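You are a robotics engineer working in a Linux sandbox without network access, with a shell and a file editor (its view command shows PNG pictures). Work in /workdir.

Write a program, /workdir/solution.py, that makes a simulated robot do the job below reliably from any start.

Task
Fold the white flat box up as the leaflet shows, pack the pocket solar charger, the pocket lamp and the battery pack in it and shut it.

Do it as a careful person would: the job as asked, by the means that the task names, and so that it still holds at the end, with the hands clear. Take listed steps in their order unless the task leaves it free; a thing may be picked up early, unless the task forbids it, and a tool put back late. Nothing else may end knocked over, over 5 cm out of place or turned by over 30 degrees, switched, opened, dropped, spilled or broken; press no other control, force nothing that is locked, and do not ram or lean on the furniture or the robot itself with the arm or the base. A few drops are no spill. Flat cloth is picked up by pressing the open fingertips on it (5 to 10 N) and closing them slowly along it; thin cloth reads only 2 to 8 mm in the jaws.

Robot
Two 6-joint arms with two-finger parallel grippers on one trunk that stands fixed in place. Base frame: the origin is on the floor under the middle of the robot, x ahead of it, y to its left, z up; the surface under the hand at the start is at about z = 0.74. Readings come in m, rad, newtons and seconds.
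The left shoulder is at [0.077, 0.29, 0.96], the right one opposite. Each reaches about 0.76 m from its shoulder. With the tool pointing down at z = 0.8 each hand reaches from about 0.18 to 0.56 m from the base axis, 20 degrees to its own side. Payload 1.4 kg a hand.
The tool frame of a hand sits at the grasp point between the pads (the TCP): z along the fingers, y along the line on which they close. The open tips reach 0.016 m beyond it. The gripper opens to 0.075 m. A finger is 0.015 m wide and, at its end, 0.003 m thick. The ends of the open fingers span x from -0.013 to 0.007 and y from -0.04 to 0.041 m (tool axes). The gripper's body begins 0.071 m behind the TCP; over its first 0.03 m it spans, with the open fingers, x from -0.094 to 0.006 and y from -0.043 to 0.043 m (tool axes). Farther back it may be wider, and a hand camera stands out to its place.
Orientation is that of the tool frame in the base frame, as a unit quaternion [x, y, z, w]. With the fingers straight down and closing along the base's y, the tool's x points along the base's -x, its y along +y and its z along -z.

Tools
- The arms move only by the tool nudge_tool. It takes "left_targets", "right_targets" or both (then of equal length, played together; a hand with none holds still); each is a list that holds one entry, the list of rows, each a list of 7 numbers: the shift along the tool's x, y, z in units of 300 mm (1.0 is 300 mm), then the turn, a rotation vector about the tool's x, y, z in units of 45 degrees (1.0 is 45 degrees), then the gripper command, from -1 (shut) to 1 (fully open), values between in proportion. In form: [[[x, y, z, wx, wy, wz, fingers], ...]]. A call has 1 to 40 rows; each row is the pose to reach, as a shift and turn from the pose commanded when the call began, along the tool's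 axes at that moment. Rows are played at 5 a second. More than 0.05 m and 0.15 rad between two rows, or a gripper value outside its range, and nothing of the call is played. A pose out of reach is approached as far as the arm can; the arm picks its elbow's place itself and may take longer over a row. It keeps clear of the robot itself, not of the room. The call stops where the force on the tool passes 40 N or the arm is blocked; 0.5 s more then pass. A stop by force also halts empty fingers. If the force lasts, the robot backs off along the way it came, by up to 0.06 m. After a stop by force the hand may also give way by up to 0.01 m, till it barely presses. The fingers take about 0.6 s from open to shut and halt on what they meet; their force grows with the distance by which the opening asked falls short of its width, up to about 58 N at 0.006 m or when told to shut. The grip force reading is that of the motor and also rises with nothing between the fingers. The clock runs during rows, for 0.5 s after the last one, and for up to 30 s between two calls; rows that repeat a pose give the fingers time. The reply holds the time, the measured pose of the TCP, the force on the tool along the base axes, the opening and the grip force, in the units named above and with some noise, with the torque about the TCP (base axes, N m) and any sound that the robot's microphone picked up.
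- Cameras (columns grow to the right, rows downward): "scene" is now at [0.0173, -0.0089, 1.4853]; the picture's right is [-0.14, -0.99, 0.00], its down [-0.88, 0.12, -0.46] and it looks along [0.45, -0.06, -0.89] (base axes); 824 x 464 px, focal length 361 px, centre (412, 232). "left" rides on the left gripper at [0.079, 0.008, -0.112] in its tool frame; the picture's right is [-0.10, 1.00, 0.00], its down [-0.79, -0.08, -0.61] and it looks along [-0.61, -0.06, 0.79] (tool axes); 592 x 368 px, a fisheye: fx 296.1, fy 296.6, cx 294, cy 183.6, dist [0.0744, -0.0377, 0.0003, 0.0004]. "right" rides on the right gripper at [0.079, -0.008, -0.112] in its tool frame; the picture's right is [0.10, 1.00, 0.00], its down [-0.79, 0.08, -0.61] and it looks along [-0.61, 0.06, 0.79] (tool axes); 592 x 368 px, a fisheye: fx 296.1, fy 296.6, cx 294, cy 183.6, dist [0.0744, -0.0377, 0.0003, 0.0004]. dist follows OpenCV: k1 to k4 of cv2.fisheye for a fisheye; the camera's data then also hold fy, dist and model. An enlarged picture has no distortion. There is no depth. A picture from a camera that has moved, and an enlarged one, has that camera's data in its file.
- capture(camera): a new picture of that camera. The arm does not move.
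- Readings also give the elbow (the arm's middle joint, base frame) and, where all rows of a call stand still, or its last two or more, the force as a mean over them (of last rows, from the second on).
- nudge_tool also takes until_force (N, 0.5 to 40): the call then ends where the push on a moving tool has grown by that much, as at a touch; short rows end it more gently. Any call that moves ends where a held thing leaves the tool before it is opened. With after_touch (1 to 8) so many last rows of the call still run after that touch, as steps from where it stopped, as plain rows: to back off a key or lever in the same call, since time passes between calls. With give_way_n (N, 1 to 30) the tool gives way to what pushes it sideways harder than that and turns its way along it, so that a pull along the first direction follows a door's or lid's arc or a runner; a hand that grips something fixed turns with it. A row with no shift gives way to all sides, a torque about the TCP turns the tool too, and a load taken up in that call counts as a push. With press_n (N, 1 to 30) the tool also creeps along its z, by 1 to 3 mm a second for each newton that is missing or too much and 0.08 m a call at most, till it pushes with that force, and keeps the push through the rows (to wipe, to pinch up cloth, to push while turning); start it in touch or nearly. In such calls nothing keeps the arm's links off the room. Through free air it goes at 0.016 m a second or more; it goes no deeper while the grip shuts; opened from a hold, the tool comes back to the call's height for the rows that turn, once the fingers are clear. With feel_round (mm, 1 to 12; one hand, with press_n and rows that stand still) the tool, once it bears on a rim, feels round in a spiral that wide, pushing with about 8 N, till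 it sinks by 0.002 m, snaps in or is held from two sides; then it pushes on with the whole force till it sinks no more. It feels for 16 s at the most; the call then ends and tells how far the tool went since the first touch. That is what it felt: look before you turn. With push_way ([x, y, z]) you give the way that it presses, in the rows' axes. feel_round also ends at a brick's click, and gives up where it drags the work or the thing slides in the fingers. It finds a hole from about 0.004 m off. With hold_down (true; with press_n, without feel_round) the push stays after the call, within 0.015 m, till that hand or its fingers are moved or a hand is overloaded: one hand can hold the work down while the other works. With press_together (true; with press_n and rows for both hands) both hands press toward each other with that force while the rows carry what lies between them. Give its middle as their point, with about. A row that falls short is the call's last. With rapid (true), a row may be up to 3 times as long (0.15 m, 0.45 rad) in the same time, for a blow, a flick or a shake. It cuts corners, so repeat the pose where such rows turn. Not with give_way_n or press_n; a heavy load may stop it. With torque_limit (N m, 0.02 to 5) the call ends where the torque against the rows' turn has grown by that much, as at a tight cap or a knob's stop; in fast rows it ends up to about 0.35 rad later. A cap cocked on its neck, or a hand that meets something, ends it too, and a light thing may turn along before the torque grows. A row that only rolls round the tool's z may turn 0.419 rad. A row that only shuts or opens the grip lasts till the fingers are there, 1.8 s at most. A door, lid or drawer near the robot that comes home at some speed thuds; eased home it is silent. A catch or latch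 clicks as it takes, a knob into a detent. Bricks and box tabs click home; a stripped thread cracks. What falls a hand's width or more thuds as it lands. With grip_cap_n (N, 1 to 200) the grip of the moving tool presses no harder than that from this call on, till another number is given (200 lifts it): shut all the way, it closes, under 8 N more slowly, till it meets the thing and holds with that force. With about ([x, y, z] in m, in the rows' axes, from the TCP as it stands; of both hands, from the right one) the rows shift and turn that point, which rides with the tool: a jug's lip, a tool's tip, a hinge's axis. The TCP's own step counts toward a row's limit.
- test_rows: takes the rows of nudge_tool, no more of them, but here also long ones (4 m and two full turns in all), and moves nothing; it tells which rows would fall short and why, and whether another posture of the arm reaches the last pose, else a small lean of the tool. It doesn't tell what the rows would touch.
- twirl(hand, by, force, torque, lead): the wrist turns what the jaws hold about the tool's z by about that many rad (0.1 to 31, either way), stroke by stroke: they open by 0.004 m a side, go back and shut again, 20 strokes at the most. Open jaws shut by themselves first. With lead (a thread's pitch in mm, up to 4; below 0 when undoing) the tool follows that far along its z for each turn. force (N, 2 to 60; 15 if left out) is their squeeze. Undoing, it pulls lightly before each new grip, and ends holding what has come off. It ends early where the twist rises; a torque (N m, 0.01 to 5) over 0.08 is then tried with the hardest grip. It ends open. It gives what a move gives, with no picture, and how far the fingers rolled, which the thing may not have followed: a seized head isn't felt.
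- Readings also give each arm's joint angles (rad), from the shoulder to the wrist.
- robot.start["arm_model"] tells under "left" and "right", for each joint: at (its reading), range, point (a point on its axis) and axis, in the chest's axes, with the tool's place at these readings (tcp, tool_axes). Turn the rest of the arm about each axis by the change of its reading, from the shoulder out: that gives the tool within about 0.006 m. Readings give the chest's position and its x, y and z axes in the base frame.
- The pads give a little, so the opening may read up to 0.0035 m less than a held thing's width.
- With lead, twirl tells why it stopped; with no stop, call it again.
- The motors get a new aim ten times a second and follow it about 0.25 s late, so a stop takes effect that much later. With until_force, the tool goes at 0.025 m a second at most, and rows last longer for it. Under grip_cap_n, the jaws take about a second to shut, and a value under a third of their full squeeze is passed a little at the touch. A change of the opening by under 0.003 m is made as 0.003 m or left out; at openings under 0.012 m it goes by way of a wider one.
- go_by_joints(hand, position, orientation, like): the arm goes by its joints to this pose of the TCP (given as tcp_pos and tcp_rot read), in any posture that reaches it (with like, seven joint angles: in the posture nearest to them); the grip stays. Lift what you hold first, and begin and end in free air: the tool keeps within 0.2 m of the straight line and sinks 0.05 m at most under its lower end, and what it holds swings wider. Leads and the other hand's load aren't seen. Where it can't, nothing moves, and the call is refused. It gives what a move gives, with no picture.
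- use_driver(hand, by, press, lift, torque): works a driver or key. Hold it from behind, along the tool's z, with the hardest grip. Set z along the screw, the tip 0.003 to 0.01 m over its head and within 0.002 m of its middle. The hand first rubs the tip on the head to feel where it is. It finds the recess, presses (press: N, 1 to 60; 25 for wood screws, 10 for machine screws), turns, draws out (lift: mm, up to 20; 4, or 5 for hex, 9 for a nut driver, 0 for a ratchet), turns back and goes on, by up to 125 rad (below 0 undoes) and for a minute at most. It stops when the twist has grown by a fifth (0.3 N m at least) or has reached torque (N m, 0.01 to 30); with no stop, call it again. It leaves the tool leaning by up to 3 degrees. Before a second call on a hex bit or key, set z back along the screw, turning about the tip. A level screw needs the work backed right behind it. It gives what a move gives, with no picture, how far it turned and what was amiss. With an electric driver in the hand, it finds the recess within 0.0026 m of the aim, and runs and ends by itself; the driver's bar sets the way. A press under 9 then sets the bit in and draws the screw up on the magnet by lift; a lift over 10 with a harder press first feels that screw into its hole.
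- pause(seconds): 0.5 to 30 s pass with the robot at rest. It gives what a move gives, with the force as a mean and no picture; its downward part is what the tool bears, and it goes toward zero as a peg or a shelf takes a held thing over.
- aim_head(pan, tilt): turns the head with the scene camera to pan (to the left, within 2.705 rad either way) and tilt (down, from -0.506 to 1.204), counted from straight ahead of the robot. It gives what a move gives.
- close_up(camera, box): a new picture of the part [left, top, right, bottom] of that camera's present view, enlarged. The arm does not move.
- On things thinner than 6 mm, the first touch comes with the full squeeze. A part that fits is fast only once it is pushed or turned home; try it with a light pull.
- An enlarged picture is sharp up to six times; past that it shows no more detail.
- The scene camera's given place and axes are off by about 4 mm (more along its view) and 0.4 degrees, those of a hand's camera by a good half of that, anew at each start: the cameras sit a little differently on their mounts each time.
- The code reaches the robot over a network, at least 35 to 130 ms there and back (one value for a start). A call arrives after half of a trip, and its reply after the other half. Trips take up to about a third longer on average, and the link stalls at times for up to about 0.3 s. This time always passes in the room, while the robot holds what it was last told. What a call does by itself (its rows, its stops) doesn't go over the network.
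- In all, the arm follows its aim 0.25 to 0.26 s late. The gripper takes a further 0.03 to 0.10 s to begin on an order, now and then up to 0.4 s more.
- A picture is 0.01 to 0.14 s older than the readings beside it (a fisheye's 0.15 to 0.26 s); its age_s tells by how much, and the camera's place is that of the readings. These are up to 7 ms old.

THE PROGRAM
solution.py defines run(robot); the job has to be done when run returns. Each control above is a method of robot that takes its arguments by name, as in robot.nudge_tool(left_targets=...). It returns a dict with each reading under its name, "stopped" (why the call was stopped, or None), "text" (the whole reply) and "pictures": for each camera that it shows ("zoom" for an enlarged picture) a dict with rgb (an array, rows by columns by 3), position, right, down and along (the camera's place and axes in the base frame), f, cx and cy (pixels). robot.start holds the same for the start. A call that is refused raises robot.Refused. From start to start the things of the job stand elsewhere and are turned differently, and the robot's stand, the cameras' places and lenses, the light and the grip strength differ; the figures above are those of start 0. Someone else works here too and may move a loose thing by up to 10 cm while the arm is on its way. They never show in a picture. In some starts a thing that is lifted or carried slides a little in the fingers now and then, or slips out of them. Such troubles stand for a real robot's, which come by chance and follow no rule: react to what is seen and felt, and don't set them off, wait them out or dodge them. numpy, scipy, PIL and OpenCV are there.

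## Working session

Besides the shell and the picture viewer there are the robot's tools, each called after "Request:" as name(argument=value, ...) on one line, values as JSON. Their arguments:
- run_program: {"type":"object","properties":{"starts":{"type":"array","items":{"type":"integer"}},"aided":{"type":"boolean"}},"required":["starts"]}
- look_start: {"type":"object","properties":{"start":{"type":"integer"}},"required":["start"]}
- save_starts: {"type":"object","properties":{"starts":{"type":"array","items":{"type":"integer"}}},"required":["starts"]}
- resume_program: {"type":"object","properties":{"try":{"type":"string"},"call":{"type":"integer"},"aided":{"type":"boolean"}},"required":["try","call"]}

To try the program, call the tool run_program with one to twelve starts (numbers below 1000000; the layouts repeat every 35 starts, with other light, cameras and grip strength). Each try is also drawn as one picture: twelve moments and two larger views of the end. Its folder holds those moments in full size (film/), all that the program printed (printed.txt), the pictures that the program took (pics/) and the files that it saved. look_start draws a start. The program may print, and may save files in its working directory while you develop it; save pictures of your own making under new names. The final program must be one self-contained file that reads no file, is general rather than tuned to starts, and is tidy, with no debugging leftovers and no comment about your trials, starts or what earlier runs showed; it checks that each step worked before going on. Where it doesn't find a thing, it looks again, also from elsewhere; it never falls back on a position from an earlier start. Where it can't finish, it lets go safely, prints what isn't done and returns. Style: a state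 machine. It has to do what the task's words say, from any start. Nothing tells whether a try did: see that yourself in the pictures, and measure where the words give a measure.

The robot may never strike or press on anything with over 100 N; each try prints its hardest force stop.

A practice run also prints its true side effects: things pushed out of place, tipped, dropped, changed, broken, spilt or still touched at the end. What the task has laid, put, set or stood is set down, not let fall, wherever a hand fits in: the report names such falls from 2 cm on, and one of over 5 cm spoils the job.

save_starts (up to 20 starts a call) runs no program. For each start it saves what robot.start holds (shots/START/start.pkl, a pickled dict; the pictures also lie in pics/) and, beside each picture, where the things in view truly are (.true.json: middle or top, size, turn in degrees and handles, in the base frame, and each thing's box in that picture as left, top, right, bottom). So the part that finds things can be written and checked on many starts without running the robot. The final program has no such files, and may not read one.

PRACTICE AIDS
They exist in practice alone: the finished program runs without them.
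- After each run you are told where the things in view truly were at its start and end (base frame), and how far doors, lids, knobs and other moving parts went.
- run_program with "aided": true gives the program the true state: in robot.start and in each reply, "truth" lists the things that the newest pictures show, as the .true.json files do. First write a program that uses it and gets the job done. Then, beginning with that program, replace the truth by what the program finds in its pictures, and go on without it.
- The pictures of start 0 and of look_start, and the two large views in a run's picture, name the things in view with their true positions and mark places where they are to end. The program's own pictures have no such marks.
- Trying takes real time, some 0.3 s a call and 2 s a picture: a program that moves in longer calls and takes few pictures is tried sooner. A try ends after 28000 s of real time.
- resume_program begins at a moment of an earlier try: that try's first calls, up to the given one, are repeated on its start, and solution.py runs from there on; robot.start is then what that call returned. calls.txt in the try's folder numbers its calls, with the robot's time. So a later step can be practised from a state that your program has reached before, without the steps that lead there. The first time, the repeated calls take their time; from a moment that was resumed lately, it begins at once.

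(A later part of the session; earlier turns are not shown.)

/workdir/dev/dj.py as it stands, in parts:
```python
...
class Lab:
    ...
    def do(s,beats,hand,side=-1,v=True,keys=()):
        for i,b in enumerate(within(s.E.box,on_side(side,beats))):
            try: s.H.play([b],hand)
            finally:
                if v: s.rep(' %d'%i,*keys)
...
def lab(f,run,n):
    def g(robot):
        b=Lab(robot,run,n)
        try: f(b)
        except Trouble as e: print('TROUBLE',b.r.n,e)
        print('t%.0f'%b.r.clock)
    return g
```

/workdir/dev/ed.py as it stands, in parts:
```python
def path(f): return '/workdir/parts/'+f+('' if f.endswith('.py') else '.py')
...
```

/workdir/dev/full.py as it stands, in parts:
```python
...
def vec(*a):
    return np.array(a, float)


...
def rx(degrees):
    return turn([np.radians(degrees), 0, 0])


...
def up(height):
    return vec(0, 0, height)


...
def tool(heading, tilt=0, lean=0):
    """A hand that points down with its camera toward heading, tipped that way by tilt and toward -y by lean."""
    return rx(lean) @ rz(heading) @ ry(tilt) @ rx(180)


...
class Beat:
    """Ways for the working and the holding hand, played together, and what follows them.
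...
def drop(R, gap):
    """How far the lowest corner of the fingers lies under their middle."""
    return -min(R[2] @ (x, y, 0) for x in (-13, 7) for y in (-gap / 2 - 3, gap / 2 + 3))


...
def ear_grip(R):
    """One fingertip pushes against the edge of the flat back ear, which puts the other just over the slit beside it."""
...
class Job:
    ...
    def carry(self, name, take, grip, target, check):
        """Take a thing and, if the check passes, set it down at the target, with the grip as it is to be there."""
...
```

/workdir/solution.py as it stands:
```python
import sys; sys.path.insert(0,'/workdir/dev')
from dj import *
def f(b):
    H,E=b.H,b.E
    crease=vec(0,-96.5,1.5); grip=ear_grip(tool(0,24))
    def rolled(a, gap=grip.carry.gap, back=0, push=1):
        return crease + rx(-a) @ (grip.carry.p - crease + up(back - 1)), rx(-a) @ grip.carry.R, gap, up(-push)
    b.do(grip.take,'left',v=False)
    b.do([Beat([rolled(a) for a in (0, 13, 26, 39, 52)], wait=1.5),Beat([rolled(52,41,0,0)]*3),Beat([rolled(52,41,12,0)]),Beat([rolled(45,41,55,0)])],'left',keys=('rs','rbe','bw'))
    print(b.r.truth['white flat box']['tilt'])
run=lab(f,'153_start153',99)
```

Request:
resume_program(try="153_start153", call=99, aided=true)

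```text
start 153: the program ran to its end; ended at 167 s after 7 calls; force stops 0; side effects: pk box right back ear is still touched; picture: runs/155_start153/film.png
truly, at the start (base frame, m): white flat box middle [0.486, -0.004, 0.741], turned 99.0 degrees; pocket solar charger middle [0.274, 0.141, 0.748], turned -154.0 degrees; white flat box inside top [0.484, -0.004, 0.743], turned 99.0 degrees; pocket lamp middle [0.38, 0.198, 0.749], turned 78.0 degrees; battery pack middle [0.519, 0.233, 0.749], turned -55.0 degrees; white flat box lid flap middle [0.266, -0.04, 0.741], turned to 0.0 degrees (shut 90.0, open 0.0); white flat box lid middle [0.335, -0.028, 0.741], turned to -0.0 degrees (shut 90.0, open 0.0); white flat box left lid wing middle [0.349, -0.136, 0.741], turned to 0.0 degrees (shut 90.0, open 0.0); white flat box right lid wing middle [0.315, 0.078, 0.741], turned to 0.0 degrees (shut 90.0, open 0.0); white flat box back wall middle [0.408, -0.016, 0.741], turned to -0.0 degrees (shut 90.0, open 0.0); white flat box right back ear middle [0.389, 0.101, 0.741], turned to 0.0 degrees (shut 90.0, open 0.0); white flat box left back ear middle [0.427, -0.134, 0.741], turned to 0.0 degrees (shut 90.0, open 0.0); white flat box right side middle [0.467, 0.114, 0.741], turned to 0.0 degrees (shut 90.0, open 0.0); white flat box right front ear middle [0.547, 0.127, 0.741], turned to -0.0 degrees (shut 90.0, open 0.0); white flat box left side middle [0.505, -0.121, 0.741], turned to 0.0 degrees (shut 90.0, open 0.0); white flat box front wall middle [0.564, 0.009, 0.741], turned to -0.0 degrees (shut 90.0, open 0.0)
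truly, at the end (base frame, m): white flat box middle [0.567, 0.027, 0.742], turned 101.0 degrees; pocket solar charger middle [0.274, 0.141, 0.748], turned -154.0 degrees; white flat box inside top [0.565, 0.027, 0.743], turned 101.0 degrees; pocket lamp middle [0.38, 0.198, 0.749], turned 78.0 degrees; battery pack middle [0.299, 0.25, 0.749], turned -89.0 degrees; white flat box right back ear middle [0.468, 0.13, 0.742], turned to 1.2 degrees (shut 90.0, open 0.0); white flat box right lid wing middle [0.394, 0.105, 0.742], turned to 0.0 degrees (shut 90.0, open 0.0); white flat box right side middle [0.545, 0.145, 0.742], turned to 0.2 degrees (shut 90.0, open 0.0); white flat box back wall middle [0.489, 0.013, 0.742], turned to -0.0 degrees (shut 90.0, open 0.0); white flat box lid middle [0.416, -0.001, 0.742], turned to -0.0 degrees (shut 90.0, open 0.0); white flat box right front ear middle [0.625, 0.159, 0.742], turned to 0.0 degrees (shut 90.0, open 0.0); white flat box lid flap middle [0.348, -0.013, 0.742], turned to -0.0 degrees (shut 90.0, open 0.0); white flat box front wall middle [0.645, 0.042, 0.742], turned to 0.0 degrees (shut 90.0, open 0.0); white flat box wall top middle [0.67, 0.047, 0.742], turned to 0.0 degrees (shut 90.0, open 0.0); white flat box left back ear middle [0.511, -0.104, 0.742], turned to 0.0 degrees (shut 90.0, open 0.0); white flat box left lid wing middle [0.433, -0.108, 0.742], turned to 0.1 degrees (shut 90.0, open 0.0)
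truly, parts that move: white flat box lid flap turns from 90 (shut) to 0 (open) degrees: 0 at the start, 0 to 0 on the way, -0 at the end; white flat box lid turns from 90 (shut) to 0 (open) degrees: -0 at the start, -0 to -0 on the way, -0 at the end; white flat box left lid wing turns from 90 (shut) to 0 (open) degrees: 0 at the start, 0 to 0.1 on the way, 0.1 at the end; white flat box right lid wing turns from 90 (shut) to 0 (open) degrees: 0 at the start, 0 to 0 on the way, 0 at the end; white flat box back wall turns from 90 (shut) to 0 (open) degrees: -0 at the start, -0 to -0 on the way, -0 at the end; white flat box right back ear turns from 90 (shut) to 0 (open) degrees: 0 at the start, 0 to 1.2 on the way, 1.2 at the end; white flat box left back ear turns from 90 (shut) to 0 (open) degrees: 0 at the start, 0 to 0 on the way, 0 at the end; white flat box right side turns from 90 (shut) to 0 (open) degrees: 0 at the start, 0 to 0.3 on the way, 0.2 at the end
 0 l(75.5 -110.5 -1.3) F(-1 0 -9) w38.4 b(-3 9 2) rs0 rbe1 bw-0
TROUBLE 106 the left hand cannot reach [474. 140.  21.]
t167
```

```bash
cd /workdir; sed -i "s/        print('t%.0f'%b.r.clock)$/        print('t%.0f'%b.r.clock); robot.aim_head(pan=2.5,tilt=0)/" dev/dj.py; sed -i 's/tool(0,24)/tool(0,36)/' solution.py; python3 -c "import solution"
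```

```text
(no output)
```

Request:
resume_program(try="153_start153", call=99, aided=true)

```text
start 153: the program ran to its end; ended at 179 s after 14 calls; force stops 0; side effects: pk box right back ear is still touched; pk box back is still touched; picture: runs/156_start153/film.png
truly, at the start (base frame, m): white flat box middle [0.486, -0.004, 0.741], turned 99.0 degrees; pocket solar charger middle [0.274, 0.141, 0.748], turned -154.0 degrees; white flat box inside top [0.484, -0.004, 0.743], turned 99.0 degrees; pocket lamp middle [0.38, 0.198, 0.749], turned 78.0 degrees; battery pack middle [0.519, 0.233, 0.749], turned -55.0 degrees; white flat box lid flap middle [0.266, -0.04, 0.741], turned to 0.0 degrees (shut 90.0, open 0.0); white flat box lid middle [0.335, -0.028, 0.741], turned to -0.0 degrees (shut 90.0, open 0.0); white flat box left lid wing middle [0.349, -0.136, 0.741], turned to 0.0 degrees (shut 90.0, open 0.0); white flat box right lid wing middle [0.315, 0.078, 0.741], turned to 0.0 degrees (shut 90.0, open 0.0); white flat box back wall middle [0.408, -0.016, 0.741], turned to -0.0 degrees (shut 90.0, open 0.0); white flat box right back ear middle [0.389, 0.101, 0.741], turned to 0.0 degrees (shut 90.0, open 0.0); white flat box left back ear middle [0.427, -0.134, 0.741], turned to 0.0 degrees (shut 90.0, open 0.0); white flat box right side middle [0.467, 0.114, 0.741], turned to 0.0 degrees (shut 90.0, open 0.0); white flat box right front ear middle [0.547, 0.127, 0.741], turned to -0.0 degrees (shut 90.0, open 0.0); white flat box left side middle [0.505, -0.121, 0.741], turned to 0.0 degrees (shut 90.0, open 0.0); white flat box front wall middle [0.564, 0.009, 0.741], turned to -0.0 degrees (shut 90.0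, open 0.0)
truly, at the end (base frame, m): white flat box middle [0.575, 0.002, 0.766], turned 102.0 degrees; pocket solar charger middle [0.274, 0.141, 0.748], turned -154.0 degrees; white flat box inside top [0.573, 0.001, 0.768], turned 102.0 degrees; pocket lamp middle [0.38, 0.198, 0.749], turned 78.0 degrees; battery pack middle [0.299, 0.25, 0.749], turned -89.0 degrees; white flat box right back ear middle [0.474, 0.096, 0.797], turned to -0.1 degrees (shut 90.0, open 0.0); white flat box right lid wing middle [0.4, 0.073, 0.783], turned to 0.1 degrees (shut 90.0, open 0.0); white flat box right side middle [0.551, 0.113, 0.796], turned to 25.4 degrees (shut 90.0, open 0.0); white flat box back wall middle [0.498, -0.015, 0.766], turned to -2.9 degrees (shut 90.0, open 0.0); white flat box lid middle [0.425, -0.03, 0.764], turned to 0.7 degrees (shut 90.0, open 0.0); white flat box right front ear middle [0.631, 0.13, 0.795], turned to 0.0 degrees (shut 90.0, open 0.0); white flat box lid flap middle [0.357, -0.045, 0.763], turned to 0.0 degrees (shut 90.0, open 0.0); white flat box front wall middle [0.652, 0.019, 0.765], turned to 1.0 degrees (shut 90.0, open 0.0); white flat box wall top middle [0.678, 0.025, 0.766], turned to 0.1 degrees (shut 90.0, open 0.0); white flat box left back ear middle [0.523, -0.129, 0.747], turned to 0.2 degrees (shut 90.0, open 0.0); white flat box left lid wing middle [0.446, -0.135, 0.746], turned to 0.5 degrees (shut 90.0, open 0.0)
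truly, parts that move: white flat box lid flap turns from 90 (shut) to 0 (open) degrees: 0 at the start, 0 to 0 on the way, 0 at the end; white flat box lid turns from 90 (shut) to 0 (open) degrees: -0 at the start, -0 to 1.8 on the way, 0.7 at the end; white flat box left lid wing turns from 90 (shut) to 0 (open) degrees: 0 at the start, 0 to 0.5 on the way, 0.5 at the end; white flat box right lid wing turns from 90 (shut) to 0 (open) degrees: 0 at the start, 0 to 0.1 on the way, 0.1 at the end; white flat box back wall turns from 90 (shut) to 0 (open) degrees: -0 at the start, -4 to -0 on the way, -2.9 at the end; white flat box right back ear turns from 90 (shut) to 0 (open) degrees: 0 at the start, -1.4 to 0.7 on the way, -0.1 at the end; white flat box left back ear turns from 90 (shut) to 0 (open) degrees: 0 at the start, 0 to 0.2 on the way, 0.2 at the end; white flat box right side turns from 90 (shut) to 0 (open) degrees: 0 at the start, 0 to 50.6 on the way, 25.4 at the end
 0 l(75.2 -108.7 19.3) F(-1 0 -1) w38.4 b(-1 1 2) rs51 rbe-1 bw-1
 1 l(73.4 -110.4 23.5) F(-1 1 0) w41.4 b(-3 -0 2) rs27 rbe1 bw-4
 2 l(72.1 -100.5 29.8) F(-0 2 -0) w41.4 b(-5 9 2) rs26 rbe0 bw-4
 3 l(73.3 -73.9 58.8) F(-2 4 0) w41.4 b(-7 34 3) rs25 rbe-0 bw-3
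10
t176
```

```bash
cd /workdir; cat > solution.py <<'E'
import sys; sys.path.insert(0,'/workdir/dev')
from dj import *
def f(b):
    H,E=b.H,b.E
    crease=vec(0,-96.5,1.5); R=tool(0,36); grip=ear_grip(R)
    def rolled(a, gap=grip.carry.gap, back=0, push=1):
        return crease + rx(-a) @ (grip.carry.p - crease + up(back - 1)), rx(-a) @ grip.carry.R, gap, up(-push)
    def inner(lean,z,gap,v=-99.5):
        return vec(74,v,z)+rx(-lean)@vec(0,-gap/2,drop(R,0)), rx(-lean)@R, gap
    b.do(grip.take,'left',v=False)
    b.do([Beat([rolled(a) for a in (0, 13, 26, 39, 52)], wait=1.5),Beat([inner(52,2,41)]*3),Beat([inner(50,2,g) for g in (36,31,27,27)]),
          Beat([inner(a,2,27) for a in (40,30,20)]),Beat([inner(10,4,27)]),Beat([inner(0,8,27)]),Beat([inner(-8,12,27)]),Beat([inner(-8,60,27)])],'left',keys=('rs','rbe','bw'))
    print(b.r.truth['white flat box']['tilt'])
run=lab(f,'153_start153',99)
E
python3 -c "import solution"
```

```text
(no output)
```

Request:
resume_program(try="153_start153", call=99, aided=true)

```text
start 153: the program ran to its end; ended at 183 s after 17 calls; force stops 0; side effects: none; picture: runs/157_start153/film.png
truly, at the start (base frame, m): white flat box middle [0.486, -0.004, 0.741], turned 99.0 degrees; pocket solar charger middle [0.274, 0.141, 0.748], turned -154.0 degrees; white flat box inside top [0.484, -0.004, 0.743], turned 99.0 degrees; pocket lamp middle [0.38, 0.198, 0.749], turned 78.0 degrees; battery pack middle [0.519, 0.233, 0.749], turned -55.0 degrees; white flat box lid flap middle [0.266, -0.04, 0.741], turned to 0.0 degrees (shut 90.0, open 0.0); white flat box lid middle [0.335, -0.028, 0.741], turned to -0.0 degrees (shut 90.0, open 0.0); white flat box left lid wing middle [0.349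, -0.136, 0.741], turned to 0.0 degrees (shut 90.0, open 0.0); white flat box right lid wing middle [0.315, 0.078, 0.741], turned to 0.0 degrees (shut 90.0, open 0.0); white flat box back wall middle [0.408, -0.016, 0.741], turned to -0.0 degrees (shut 90.0, open 0.0); white flat box right back ear middle [0.389, 0.101, 0.741], turned to 0.0 degrees (shut 90.0, open 0.0); white flat box left back ear middle [0.427, -0.134, 0.741], turned to 0.0 degrees (shut 90.0, open 0.0); white flat box right side middle [0.467, 0.114, 0.741], turned to 0.0 degrees (shut 90.0, open 0.0); white flat box right front ear middle [0.547, 0.127, 0.741], turned to -0.0 degrees (shut 90.0, open 0.0); white flat box left side middle [0.505, -0.121, 0.741], turned to 0.0 degrees (shut 90.0, open 0.0); white flat box front wall middle [0.564, 0.009, 0.741], turned to -0.0 degrees (shut 90.0, open 0.0)
truly, at the end (base frame, m): white flat box middle [0.559, 0.037, 0.742], turned 101.0 degrees; pocket solar charger middle [0.274, 0.141, 0.748], turned -154.0 degrees; white flat box inside top [0.557, 0.037, 0.743], turned 101.0 degrees; pocket lamp middle [0.38, 0.198, 0.749], turned 78.0 degrees; battery pack middle [0.299, 0.25, 0.749], turned -89.0 degrees; white flat box right back ear middle [0.459, 0.137, 0.749], turned to -0.6 degrees (shut 90.0, open 0.0); white flat box right side middle [0.536, 0.153, 0.749], turned to 18.6 degrees (shut 90.0, open 0.0); white flat box right lid wing middle [0.385, 0.113, 0.742], turned to 0.6 degrees (shut 90.0, open 0.0); white flat box back wall middle [0.481, 0.022, 0.742], turned to -0.4 degrees (shut 90.0, open 0.0); white flat box lid middle [0.408, 0.007, 0.742], turned to 0.3 degrees (shut 90.0, open 0.0); white flat box right front ear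 middle [0.616, 0.168, 0.749], turned to 1.0 degrees (shut 90.0, open 0.0); white flat box lid flap middle [0.34, -0.006, 0.742], turned to 0.1 degrees (shut 90.0, open 0.0); white flat box front wall middle [0.636, 0.052, 0.742], turned to 0.6 degrees (shut 90.0, open 0.0); white flat box wall top middle [0.662, 0.057, 0.742], turned to 0.2 degrees (shut 90.0, open 0.0); white flat box left back ear middle [0.504, -0.095, 0.742], turned to -0.4 degrees (shut 90.0, open 0.0); white flat box inner wall middle [0.687, 0.062, 0.742], turned to 0.1 degrees (shut 90.0, open 0.0)
truly, parts that move: white flat box lid flap turns from 90 (shut) to 0 (open) degrees: 0 at the start, 0 to 0.1 on the way, 0.1 at the end; white flat box lid turns from 90 (shut) to 0 (open) degrees: -0 at the start, -0 to 2.4 on the way, 0.3 at the end; white flat box left lid wing turns from 90 (shut) to 0 (open) degrees: 0 at the start, 0 to 0.5 on the way, 0.5 at the end; white flat box right lid wing turns from 90 (shut) to 0 (open) degrees: 0 at the start, 0 to 0.6 on the way, 0.6 at the end; white flat box back wall turns from 90 (shut) to 0 (open) degrees: -0 at the start, -4.6 to -0 on the way, -0.4 at the end; white flat box right back ear turns from 90 (shut) to 0 (open) degrees: 0 at the start, -2.2 to 1.3 on the way, -0.6 at the end; white flat box left back ear turns from 90 (shut) to 0 (open) degrees: 0 at the start, -0.4 to 0.1 on the way, -0.4 at the end; white flat box right side turns from 90 (shut) to 0 (open) degrees: 0 at the start, 0 to 49.8 on the way, 18.6 at the end
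 0 l(75.8 -110.4 19.0) F(-1 2 -1) w38.4 b(-2 -1 2) rs50 rbe-2 bw-2
 1 l(73.5 -110.9 22.6) F(0 -0 -0) w41.4 b(-3 -0 2) rs28 rbe-0 bw-5
 2 l(74.3 -108.6 15.7) F(-0 2 -0) w27.4 b(-3 -2 2) rs26 rbe1 bw-4
 3 l(72.8 -114.1 8.9) F(1 -2 1) w27.4 b(-3 -2 2) rs13 rbe0 bw-2
 4 l(73.5 -116.1 8.1) F(-0 -1 0) w27.6 b(-2 -4 2) rs11 rbe-0 bw-2
 5 l(74.1 -117.3 9.8) F(1 -1 1) w27.6 b(-1 -7 3) rs11 rbe-0 bw-2
 6 l(74.2 -118.3 11.7) F(-0 -0 -0) w27.6 b(-1 -13 3) rs10 rbe-1 bw-2
 7 l(71.5 -116.3 62.8) F(1 -1 2) w27.4 b(3 -2 2) rs19 rbe-1 bw-0
0
t180
```

```bash
cd /workdir; wc -l parts/*.py; cat solution.py; cat parts/20_skills.py
```

```text
   374 parts/10_base.py
    80 parts/15_box.py
   331 parts/20_skills.py
   123 parts/25_play.py
   202 parts/28_view.py
    74 parts/29_room.py
   311 parts/30_plan.py
   311 parts/40_see.py
   312 parts/50_job.py
  2118 total
import sys; sys.path.insert(0,'/workdir/dev')
from dj import *
def f(b):
    H,E=b.H,b.E
    crease=vec(0,-96.5,1.5); R=tool(0,36); grip=ear_grip(R)
    def rolled(a, gap=grip.carry.gap, back=0, push=1):
        return crease + rx(-a) @ (grip.carry.p - crease + up(back - 1)), rx(-a) @ grip.carry.R, gap, up(-push)
    def inner(lean,z,gap,v=-99.5):
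        return vec(74,v,z)+rx(-lean)@vec(0,-gap/2,drop(R,0)), rx(-lean)@R, gap
    b.do(grip.take,'left',v=False)
    b.do([Beat([rolled(a) for a in (0, 13, 26, 39, 52)], wait=1.5),Beat([inner(52,2,41)]*3),Beat([inner(50,2,g) for g in (36,31,27,27)]),
          Beat([inner(a,2,27) for a in (40,30,20)]),Beat([inner(10,4,27)]),Beat([inner(0,8,27)]),Beat([inner(-8,12,27)]),Beat([inner(-8,60,27)])],'left',keys=('rs','rbe','bw'))
    print(b.r.truth['white flat box']['tilt'])
run=lab(f,'153_start153',99)


# ---------------------------------------------------------------------------------------------------- the skills
# A skill is a list of beats in the frame of the box. One hand works and the other may hold.

class Beat:
    """Ways for the working and the holding hand, played together, and what follows them.

    step: the longest stride. settle: the hands are in free air and correct their place. wait: seconds for a crease
    to take its set. jaws: the least and the most that the moved hand's jaws must read. leave: that hand goes to rest.
    when: a test of the hands and the moved arm, without which the beat is left out.
    """

    def __init__(self, work=(), hold=(), step=45, settle=False, wait=0, jaws=None, leave=False, when=None):
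        self.ways = ([Way(*w) for w in work], [Way(*w) for w in hold])
        self.step, self.settle, self.wait, self.jaws = step, settle, wait, jaws
        self.leave, self.when = leave, when

    def but(self, work, hold):
        return Beat(work, hold, self.step, self.settle, self.wait, self.jaws, self.leave, self.when)


def clicked(hands, _):
    return hands.clicked


def not_clicked(hands, _):
    return not hands.clicked


def lagging(_, arm):
    """Whether friction holds the fingertip back from where it is pushed along the table."""
    return (arm.aim.p - arm.tip()[0]) @ unit(arm.aim.force * (1, 1, 0)) > 3.5


def within(frame, beats):
    return [b.but(*map(frame.ways, b.ways)) for b in beats]


def on_side(side, beats):
    """Skills are written for the box's right side (-1) and mirrored for its left (1)."""
    return within(Frame(0, 0, 0, side), beats)


def by_holder(beats):
    return [b.but(*b.ways[::-1]) for b in beats]


def still(rows, gap=None, force=(0, 0, 0)):
    return [(None, None, gap, force)] * rows


def drop(R, gap):
    """How far the lowest corner of the fingers lies under their middle."""
    return -min(R[2] @ (x, y, 0) for x in (-13, 7) for y in (-gap / 2 - 3, gap / 2 + 3))


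def set_of(bent):
    """The angle that a crease springs back to."""
    return 0.62 * (bent - 12)


CARD, DOUBLE_WALL, EAR = (1.0, 4.5), (8.1, 12.5), (36.8, 41)
LIGHTLY = 7.4


class Grip(namedtuple("Grip", "take carry let")):
    """The beats that take hold of something, the pose that carries it, and the beats that let it go."""

    def slant(self):
        return round(np.degrees(np.arccos(min(-self.carry.R[2, 2], 1))))


def grip_on_side(side, grip):
    return Grip(on_side(side, grip.take), Frame(0, 0, 0, side).ways([grip.carry])[0], on_side(side, grip.let))


def ear_grip(R):
    """One fingertip pushes against the edge of the flat back ear, which puts the other just over the slit beside it."""
    def outer_finger(v, z, lean, force=(0, 0, 0)):
        return vec(74 + 12 * R[0, 2], v, z + drop(R, 0)) + rx(lean) @ vec(0, 20, 0), rx(lean) @ R, 40, force

    p = vec(74, -119.8, drop(R, 0))
    take = [Beat([outer_finger(-147, 90, 8), outer_finger(-147, 12, 8)], settle=True),
            Beat([outer_finger(-147, 0, 8, up(-push)) for push in range(4)], step=4),
            Beat([outer_finger(-131, 0, 8, (0, 1.8, -2.5))], step=3),
            *[Beat([outer_finger(-131, 0, 8, (0, push, -1.5))] * 2, when=lagging) for push in (1.9, 2.7, 3.8, 5.2)],
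            Beat([outer_finger(-130, 0, 4, (0, 1.8, -4)), outer_finger(-129, 0, 1.5, (0, 1.8, -7))]
                 + [outer_finger(-129, 0, -1, (0, 1.5, -10))] * 3 + still(3, 35.5, up(-8)), jaws=EAR)]
    return Grip(take, Way(p + up(1), R, 35.5, up(-1)), [Beat([(p, None, 42), (), (), (p + up(90),)])])


def wall_grip(u, v, R, jaws):
    """A pinch on an upright wall of the tray."""
    p, shut = vec(u, v, 27), LIGHTLY * (jaws == DOUBLE_WALL)
    take = [Beat([(p + up(70), R, 36), (p + up(32),)], settle=True), Beat([(p,)] + still(4, shut), step=16, jaws=jaws)]
    return Grip(take, Way(p + up(1.5), R, shut), [Beat([(p,), ()] + still(3, 36) + [(p + up(70),)])])


def ear_grips(sides):
    return [grip_on_side(side, ear_grip(tool(heading, tilt)))
            for side in sides for heading in (0, 180) for tilt in (12, 28, 3, 42)]


def side_grips(sides):
    return [grip_on_side(side, wall_grip(0, -97, tool(heading, tilt), CARD))
            for side in sides for heading in (0, 180) for tilt in (5, 28)]


def front_grips():
    return [wall_grip(-53, v, tool(heading, tilt), DOUBLE_WALL)
            for v in (-60, 60) for heading in (-90, 90) for tilt in (5, 28)]


def pinch_fold(start, top, heading, tilt):
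    """Bend a pinched panel, whose crease is the x axis and which lies toward -y when flat, and let it go."""
    def at(angle, gap=0, push=2):
        return (0, -16 * cosd(angle), 1.5 + 16 * sind(angle)), tool(heading, tilt, 90 - angle), gap, up(-push)

    def arc(a, b):
        return np.linspace(a, b, int(abs(b - a) / 15) + 2)[1:]

    rest = set_of(top) + 2
    return [Beat([at(a) for a in arc(start, top)], wait=2.5),
            Beat([at(a, 0, 1) for a in arc(top, rest)] + [at(rest, 0, 0), at(rest, 30, 0), ()]
                 + [((0, -60 * cosd(rest), 60 * sind(rest)),), ((0, -60 * cosd(rest), 100),)])]


def fold_side(heading, tilt, holder, prise):
    """Prise a side up by its back ear and then, with the floor held down, push it far enough over to stand."""
    floor, crease, R = vec(-30, 55, 3), vec(0, -96.5, 1.5), tool(heading, tilt, 35)
    grip, low = ear_grip(tool(heading, tilt)), 5 + drop(R, 0)

    def rolled(a, gap=grip.carry.gap, back=0):
        return crease + rx(-a) @ (grip.carry.p - crease + up(back - 1)), rx(-a) @ grip.carry.R, gap, up(-1)

    def pushed(a, push):
        n = vec(0, sind(a), cosd(a))
        return crease + 33 * vec(0, -cosd(a), sind(a)) - 4.5 * n, R, 0, push * n

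    holder = ry(tilt * cosd(heading)) @ rx(-22) @ tool(holder)
    beats = [Beat((), [(floor + (0, 30, 95), holder, 0), (floor + up(12),)], settle=True),
             Beat((), [(floor,), (floor, None, 0, (0, -2, -12))], step=4)]
    if prise:
        beats = (grip.take + [Beat([rolled(a) for a in (0, 13, 26, 39, 52)], wait=1.5), Beat([rolled(36), rolled(22)])]
                 + beats + [Beat([rolled(22, 42)] * 3 + [rolled(22, 42, 55)])])
    return beats + [
        Beat([((0, -160, 85), tool(heading, tilt, 15), 0), ((0, -160, low), R)], settle=True),
        Beat([((0, -131, low),)] + [pushed(a, 3) for a in range(30, 140, 15)] + [pushed(150, p) for p in (7, 11, 14)],
             step=12, wait=4.5),
        Beat([pushed(a, 0) for a in (145, 120, 90)] + [((0, -125, 40),), ((0, -125, 95), tool(heading, tilt, 15))],
             [(floor,), (floor,), (floor + (0, 30, 95),)], step=25)]


def fold_ears(grip, angles, tilt):
    """With the other side held, take each ear by its faces and turn it round its crease. End -1 is the front."""
    beats = by_holder(grip.take + [Beat([(*grip.carry[:3], up(-5))])])
    for end, start in angles.items():
        def at(a, gap, z=27):
            along = vec(end * cosd(a), sind(a), 0)
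            return vec(end * 53.2, -97, z) + 36 * along, tool(90 + end * (90 + a), tilt), gap

        beats += [Beat([at(start, 40, 90), at(start, 40, 58)], settle=True),
                  Beat([at(start, 40)] + still(4, 0), step=16, jaws=CARD),
                  Beat([at(a, 0) for a in np.linspace(start, 152, 14)[1:]], wait=4),
                  Beat([at(a, 0) for a in (136, 120, 105, 90)] + [at(90, 24)] * 3 + [at(90, 24, 90)])]
    return beats + by_holder(grip.let)


def roll_front(wall, bend, grip, tilt, press):
    """Raise the front wall, roll its top and the inner wall over the ears and squeeze the tabs up to their slots.

    The wall starts at the angle wall, with the inner wall bent against it by bend. The finger nearer to the lid
    does the rolling. It backs off once, so that the ears, which the roll pushes inward, spring back.
    """
    def hand(lean):
        return ry(-lean) @ tool(-90, tilt)

    def far_finger(p, lean, force, gap):
        return p - (gap / 2 + 1.5) * vec(cosd(lean), 0, sind(lean)), hand(lean), gap, force

    def rolled(a, b, gap, off=0):
        r, push, lean = (np.interp(a + b, (58, 88, 120, 140, 180), along)
                         for along in ((31.5, 24.5, 27, 29, 32), (2.6, 3, 5, 5.5, 6), (30, 30, 26, 24, 4)))
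        n = vec(sind(a + b), 0, cosd(a + b))
        p = vec(-56.5 - 48.5 * cosd(a) - r * cosd(a + b), 0, 1.5 + 48.5 * sind(a) + r * sind(a + b))
        return far_finger(p - (2.5 + off) * n, lean, push * n * (off == 0), gap)

    def pressed(*ways):
        return [far_finger(vec(u, 0, z), 0, up(-push), gap) for u, z, push, gap in ways]

    def seat(gap):
        stroke = [((-53, 0, low + 14 - 4 * k), None, gap, up(-3.5 * k)) for k in (0, 1, 2, 3, 4, 4)]
        return Beat([((-53, 0, low + 14), None, 16)] * 3 + stroke, when=not_clicked)

    floor, holder = vec(12, 0, 3) + 12 * unit(press[:, 0] * (1, 1, 0)), ry(30) @ press
    graze, low, edge = 3 + drop(hand(35), 0), 7 + drop(hand(0), 0), vec(-49, 0, 49)
    flat, jaws = wall + bend < 18, 44 * (rolled(wall, bend, 44, 18)[0][2] > 22)
    rise = [rolled(a, bend, jaws) for a in (12, 24, 36, 48, 58) if a > wall]
    roll = [Beat(rise or [rolled(wall, bend, jaws)], step=14),
            Beat([rolled(max(wall, 60 + gap / 20), bend, max(gap, jaws)) for gap in (8, 16, 25, 34, 44)]),
            Beat([rolled(max(wall, a), bend, 44) for a in (73, 86)] + [rolled(90, max(bend, 10), 44)], step=8),
            Beat([rolled(92, max(bend, b), 44 + b / 20) for b in (28, 48, 70, 90, 90)], step=6)]
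    if flat:
        begin = by_holder(grip.take) + [
            Beat([((-180, -15, 100), hand(35), 0), ((-178, -15, 20),)], [(grip.carry.p + up(38),)], settle=True),
            Beat([((-170, -15, graze),), ((-138, -10, graze),)], step=10),
            Beat((), [grip.carry], step=10)] + by_holder(grip.let)
    elif wall + bend < 190:
        p, R = rolled(wall, bend, jaws, 18)[:2]
        begin = [Beat([(p + (-25, 0, 60), R, jaws), (np.maximum(p, (-np.inf, 0, 12)),)], settle=True)]
    else:
        begin, roll = [Beat(pressed((-23, 110, 0, 48), (-23, 70, 0, 48)), settle=True)], []
    return begin + within(Frame(5 * flat, 0, 0), [
        Beat((), [(floor + (15, 0, 85), holder, 0), (floor + up(10),)], settle=not flat),
        Beat((), [(floor,), (floor, None, 0, (-4, 0, -20))], step=4),
        *roll,
        Beat(pressed((-23, 42, 8, 48), *[(-23, 38, 9, 48)] * 3), step=6),
        Beat(pressed((-29, 52, 4, 48), *[(-33, 55, 3, 48)] * 2), step=6),
        Beat(pressed((-23, 44, 7, 46), (-21, 34, 8, 43), (-20, 26, 9, 41), (-20, 20, 9, 40)), step=4),
        Beat(pressed((-23, 16, 7, 35), (-27, 12, 6, 30))
             + [((gap / 2 - 58, 0, low), None, gap, up(-5)) for gap in (25, 20, 15, 15)], step=4, jaws=(0, 21)),
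        *[seat(gap) for gap in (9.4, 8.8, 8.2, 7.6, 9.2, 8.4, 0, 9.6, 9, 8.4, 7.8, 7)],
        Beat([((-53, 0, low + 8), None, 24)] * 3 + [((-53, 0, 80),)]),
        Beat((), [(floor,), (floor + (20, 0, 90),)], leave=True),
        Beat([(edge + up(25), tool(-90 + 50 * np.sign(tilt), tilt), 0), (), (edge + up(5),)], when=clicked),
        Beat([(edge,), (edge, None, 0, up(-24)), ()], step=4, when=clicked),
        Beat([(edge,), (edge + up(50),)], step=20, when=clicked)])


def fold_edge(grip, crease, top, heading, tilt):
    """One hand lifts the tray, so that the other gets a wing or the flap between its jaws and can bend it."""
    R = tool(heading, tilt, 42)
    low = 4.5 + drop(R, 54)
    beats = [Beat([((0, -62, 95), tool(heading, tilt, 20), 54), ((0, -58, low), R)], settle=True),
             Beat([((0, -12, low),)], step=12),
             Beat([(None, None, gap) for gap in (40, 28, 16, 0, 0)], jaws=(1, 16)),
             Beat([((0, -16 * sind(42), 1.5 + 16 * cosd(42)),)], step=8)]
    reach, slide, close, lower = within(crease, beats)
    return (by_holder(grip.take)
            + [reach.but(reach.ways[0], [(grip.carry.p + up(27),)]), slide, close,
               lower.but(lower.ways[0], [(grip.carry.p - up(2),)]), Beat((), grip.let[0].ways[0], leave=True)]
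            + within(crease, pinch_fold(48, top, heading, tilt)))


def on_lid(a, r, v, depth):
    """A point r from the lid's crease and depth under the lid, with the back wall up and the lid bent by a."""
    return vec(56.5, v, 46.5) + r * vec(-sind(a), 0, cosd(a)) + depth * into_lid(a)


def into_lid(a):
    return vec(-cosd(a), 0, -sind(a))


def down_lid(a):
    return vec(sind(a), 0, -cosd(a))


def astride(a, v, push, squeeze=0, bear=0, gap=62, roll=18):
    """One finger on the lid at v, the other down beside its right wing. Bearing on the crease keeps the tray put."""
    R = turn(np.radians(roll) * down_lid(a)) @ tool(0, 55 - 0.6 * a)
    return on_lid(a, 68, v, -3) + R[:, 1] * gap / 2, R, gap, push * into_lid(a) + bear * down_lid(a) + (0, squeeze, 0)


def shut_lid(state, flap, tilt, front_tilt, plate_lean):
    """Raise the back wall and the lid, squeeze the wings in between the sides, tuck the flap in and press."""
    back_crease, front = vec(56.5, 0, 1.5), ry(-48) @ tool(-90, front_tilt)
    wall, holder = vec(-15, 96.5, 35), tool(180, 54)

    def behind(lean):
        return ry(lean) @ tool(-90, tilt)

    def by_flap(a, gap, out=0):
        p = vec(148.1, 0, 0) + (17 + out) * vec(cosd(flap), 0, sind(flap))
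        return back_crease + ry(-a) @ p, behind(90 - flap - a), gap, ry(-a) @ up(1.5 * (a > 0))

    def under_lid(a):
        n = vec(-sind(a), 0, cosd(a))
        return back_crease + (110 * cosd(a), -50, 110 * sind(a)) - 5 * n, behind(40), 0, 1.5 * n

    def plate(a, v, squeeze=0):
        R = turn(-np.radians(np.interp(v, (95, 118), (14, 2))) * down_lid(a)) @ tool(180, plate_lean)
        return on_lid(a, 64, v, 16), R, 0, squeeze * ((0, -1, 0) + 0.5 * down_lid(a))

    def tuck(a, bend, push, r=24, clear=3):
        out = a + 90 + bend
        n = vec(-sind(out), 0, cosd(out))
        return on_lid(a, 103, 25, 0) + r * vec(cosd(out), 0, sind(out)) - clear * n, front, 0, push * n

    away = -holder[:, 2]
    over_wall = [(wall + 30 * away + up(50), holder, 30), (wall + 30 * away,)]
    hold_wall = Beat((), [(wall,)] + still(4, 0) + still(2, 0, up(-9)), step=12, jaws=CARD)
    behind_lid = (on_lid(12, 66, -50, -3), behind(40), 0, 2 * into_lid(12))
    if state == "open":
        beats = [
            Beat([(by_flap(0, 36, 45)[0] + up(40), behind(90 - flap), 36), by_flap(0, 36, 34)], over_wall, settle=True),
            hold_wall,
            Beat([by_flap(0, 36)] + [by_flap(0, 0)] * 4, jaws=CARD),
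            Beat([by_flap(a, 0) for a in (12, 24, 36, 50)], step=30, wait=1.5),
            Beat([by_flap(36, 0), by_flap(26, 0)] + [by_flap(26, 36)] * 3 + [by_flap(26, 36, 45)]
                 + [((250, -50, 140), behind(30), 0), ((250, -50, 14), behind(40)), ((180, -50, 14),)], step=35),
            Beat([under_lid(a) for a in (15, 30, 45, 60, 75, 90)] + [behind_lid], step=20)]
    elif state == "half raised":
        beats = [Beat([((250, -50, 140), behind(30), 0), ((250, -50, 14), behind(40))], over_wall, settle=True), hold_wall,
                 Beat([((180, -50, 14),)] + [under_lid(a) for a in (15, 30, 45, 60, 75, 90)] + [behind_lid], step=20)]
    else:
        beats = [Beat([((120, -50, 200), behind(40), 0), ((120, -50, 105),)], over_wall, settle=True), hold_wall,
                 Beat([behind_lid], step=20)]
    beats += [
        Beat([astride(24, -52, 2, gap=gap, roll=-6) for gap in (0, 20, 40, 62)], step=20),
        Beat([astride(30, -52, 2.5, 0, 1)], wait=3),
        Beat([astride(26, -52, 1.5, 0, 1)],
             [(wall,)] + still(3, 24) + [(wall + 30 * away,), ((-50, 118, 76), plate(26, 118)[1])]),
        Beat((), [((-50, 124, 80), None, 0)] * 2),
        Beat((), [plate(26, 120)], step=20, settle=True),
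        Beat([astride(26, -40, 1.5, 2, 1)] + [astride(28, -30, 2, 4.2, 2)] * 2,
             [plate(26, 107, 2)] + [plate(28, 96, 4.2)] * 2, step=6),
        *[Beat([astride(a, -29, 3, 5, 2)], [plate(a, 95, 5)], step=4) for a in (36, 45, 54, 62)],
        Beat([astride(62, -40, 3.5), astride(62, -52, 3.5)], [plate(62, 107), plate(62, 118)], step=10),
        Beat((), [((-55, 120, 110),), ((-110, 25, 110), front), tuck(59, 72, 0, clear=20)])]
    if state == "wings in":
        p, R, gap, _ = astride(48, -52, 0)
        beats = [Beat([(p + up(60), R, gap), (p + up(12),)], [((-110, 25, 130), front, 0)], settle=True),
                 Beat([astride(55, -52, 2), astride(62, -52, 3.5)], step=8), Beat((), [tuck(59, 65, 0, clear=20)])]
    return beats + [
        Beat([astride(61, -52, 4, 0, -1)], [tuck(59, *x) for x in ((80, 0), (95, 1.5), (110, 2.5), (118, 3), (118, 3))],
             step=4),
        *[Beat([astride(a, -52, 5.5, 0, -2)], [tuck(a - 2, 115, 3, r)], step=4) for a, r in ((68, 24), (73, 24), (79, 20))],
        Beat((), [((-80, 25, 64),), ((-100, 25, 120),)], leave=True),
        Beat([astride(85, -52, 5), astride(90, -52, 8), astride(90, -52, 10)], step=6, wait=1),
        Beat([astride(90, -52, 0), ((0, -85, 120),)], step=20)]
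```

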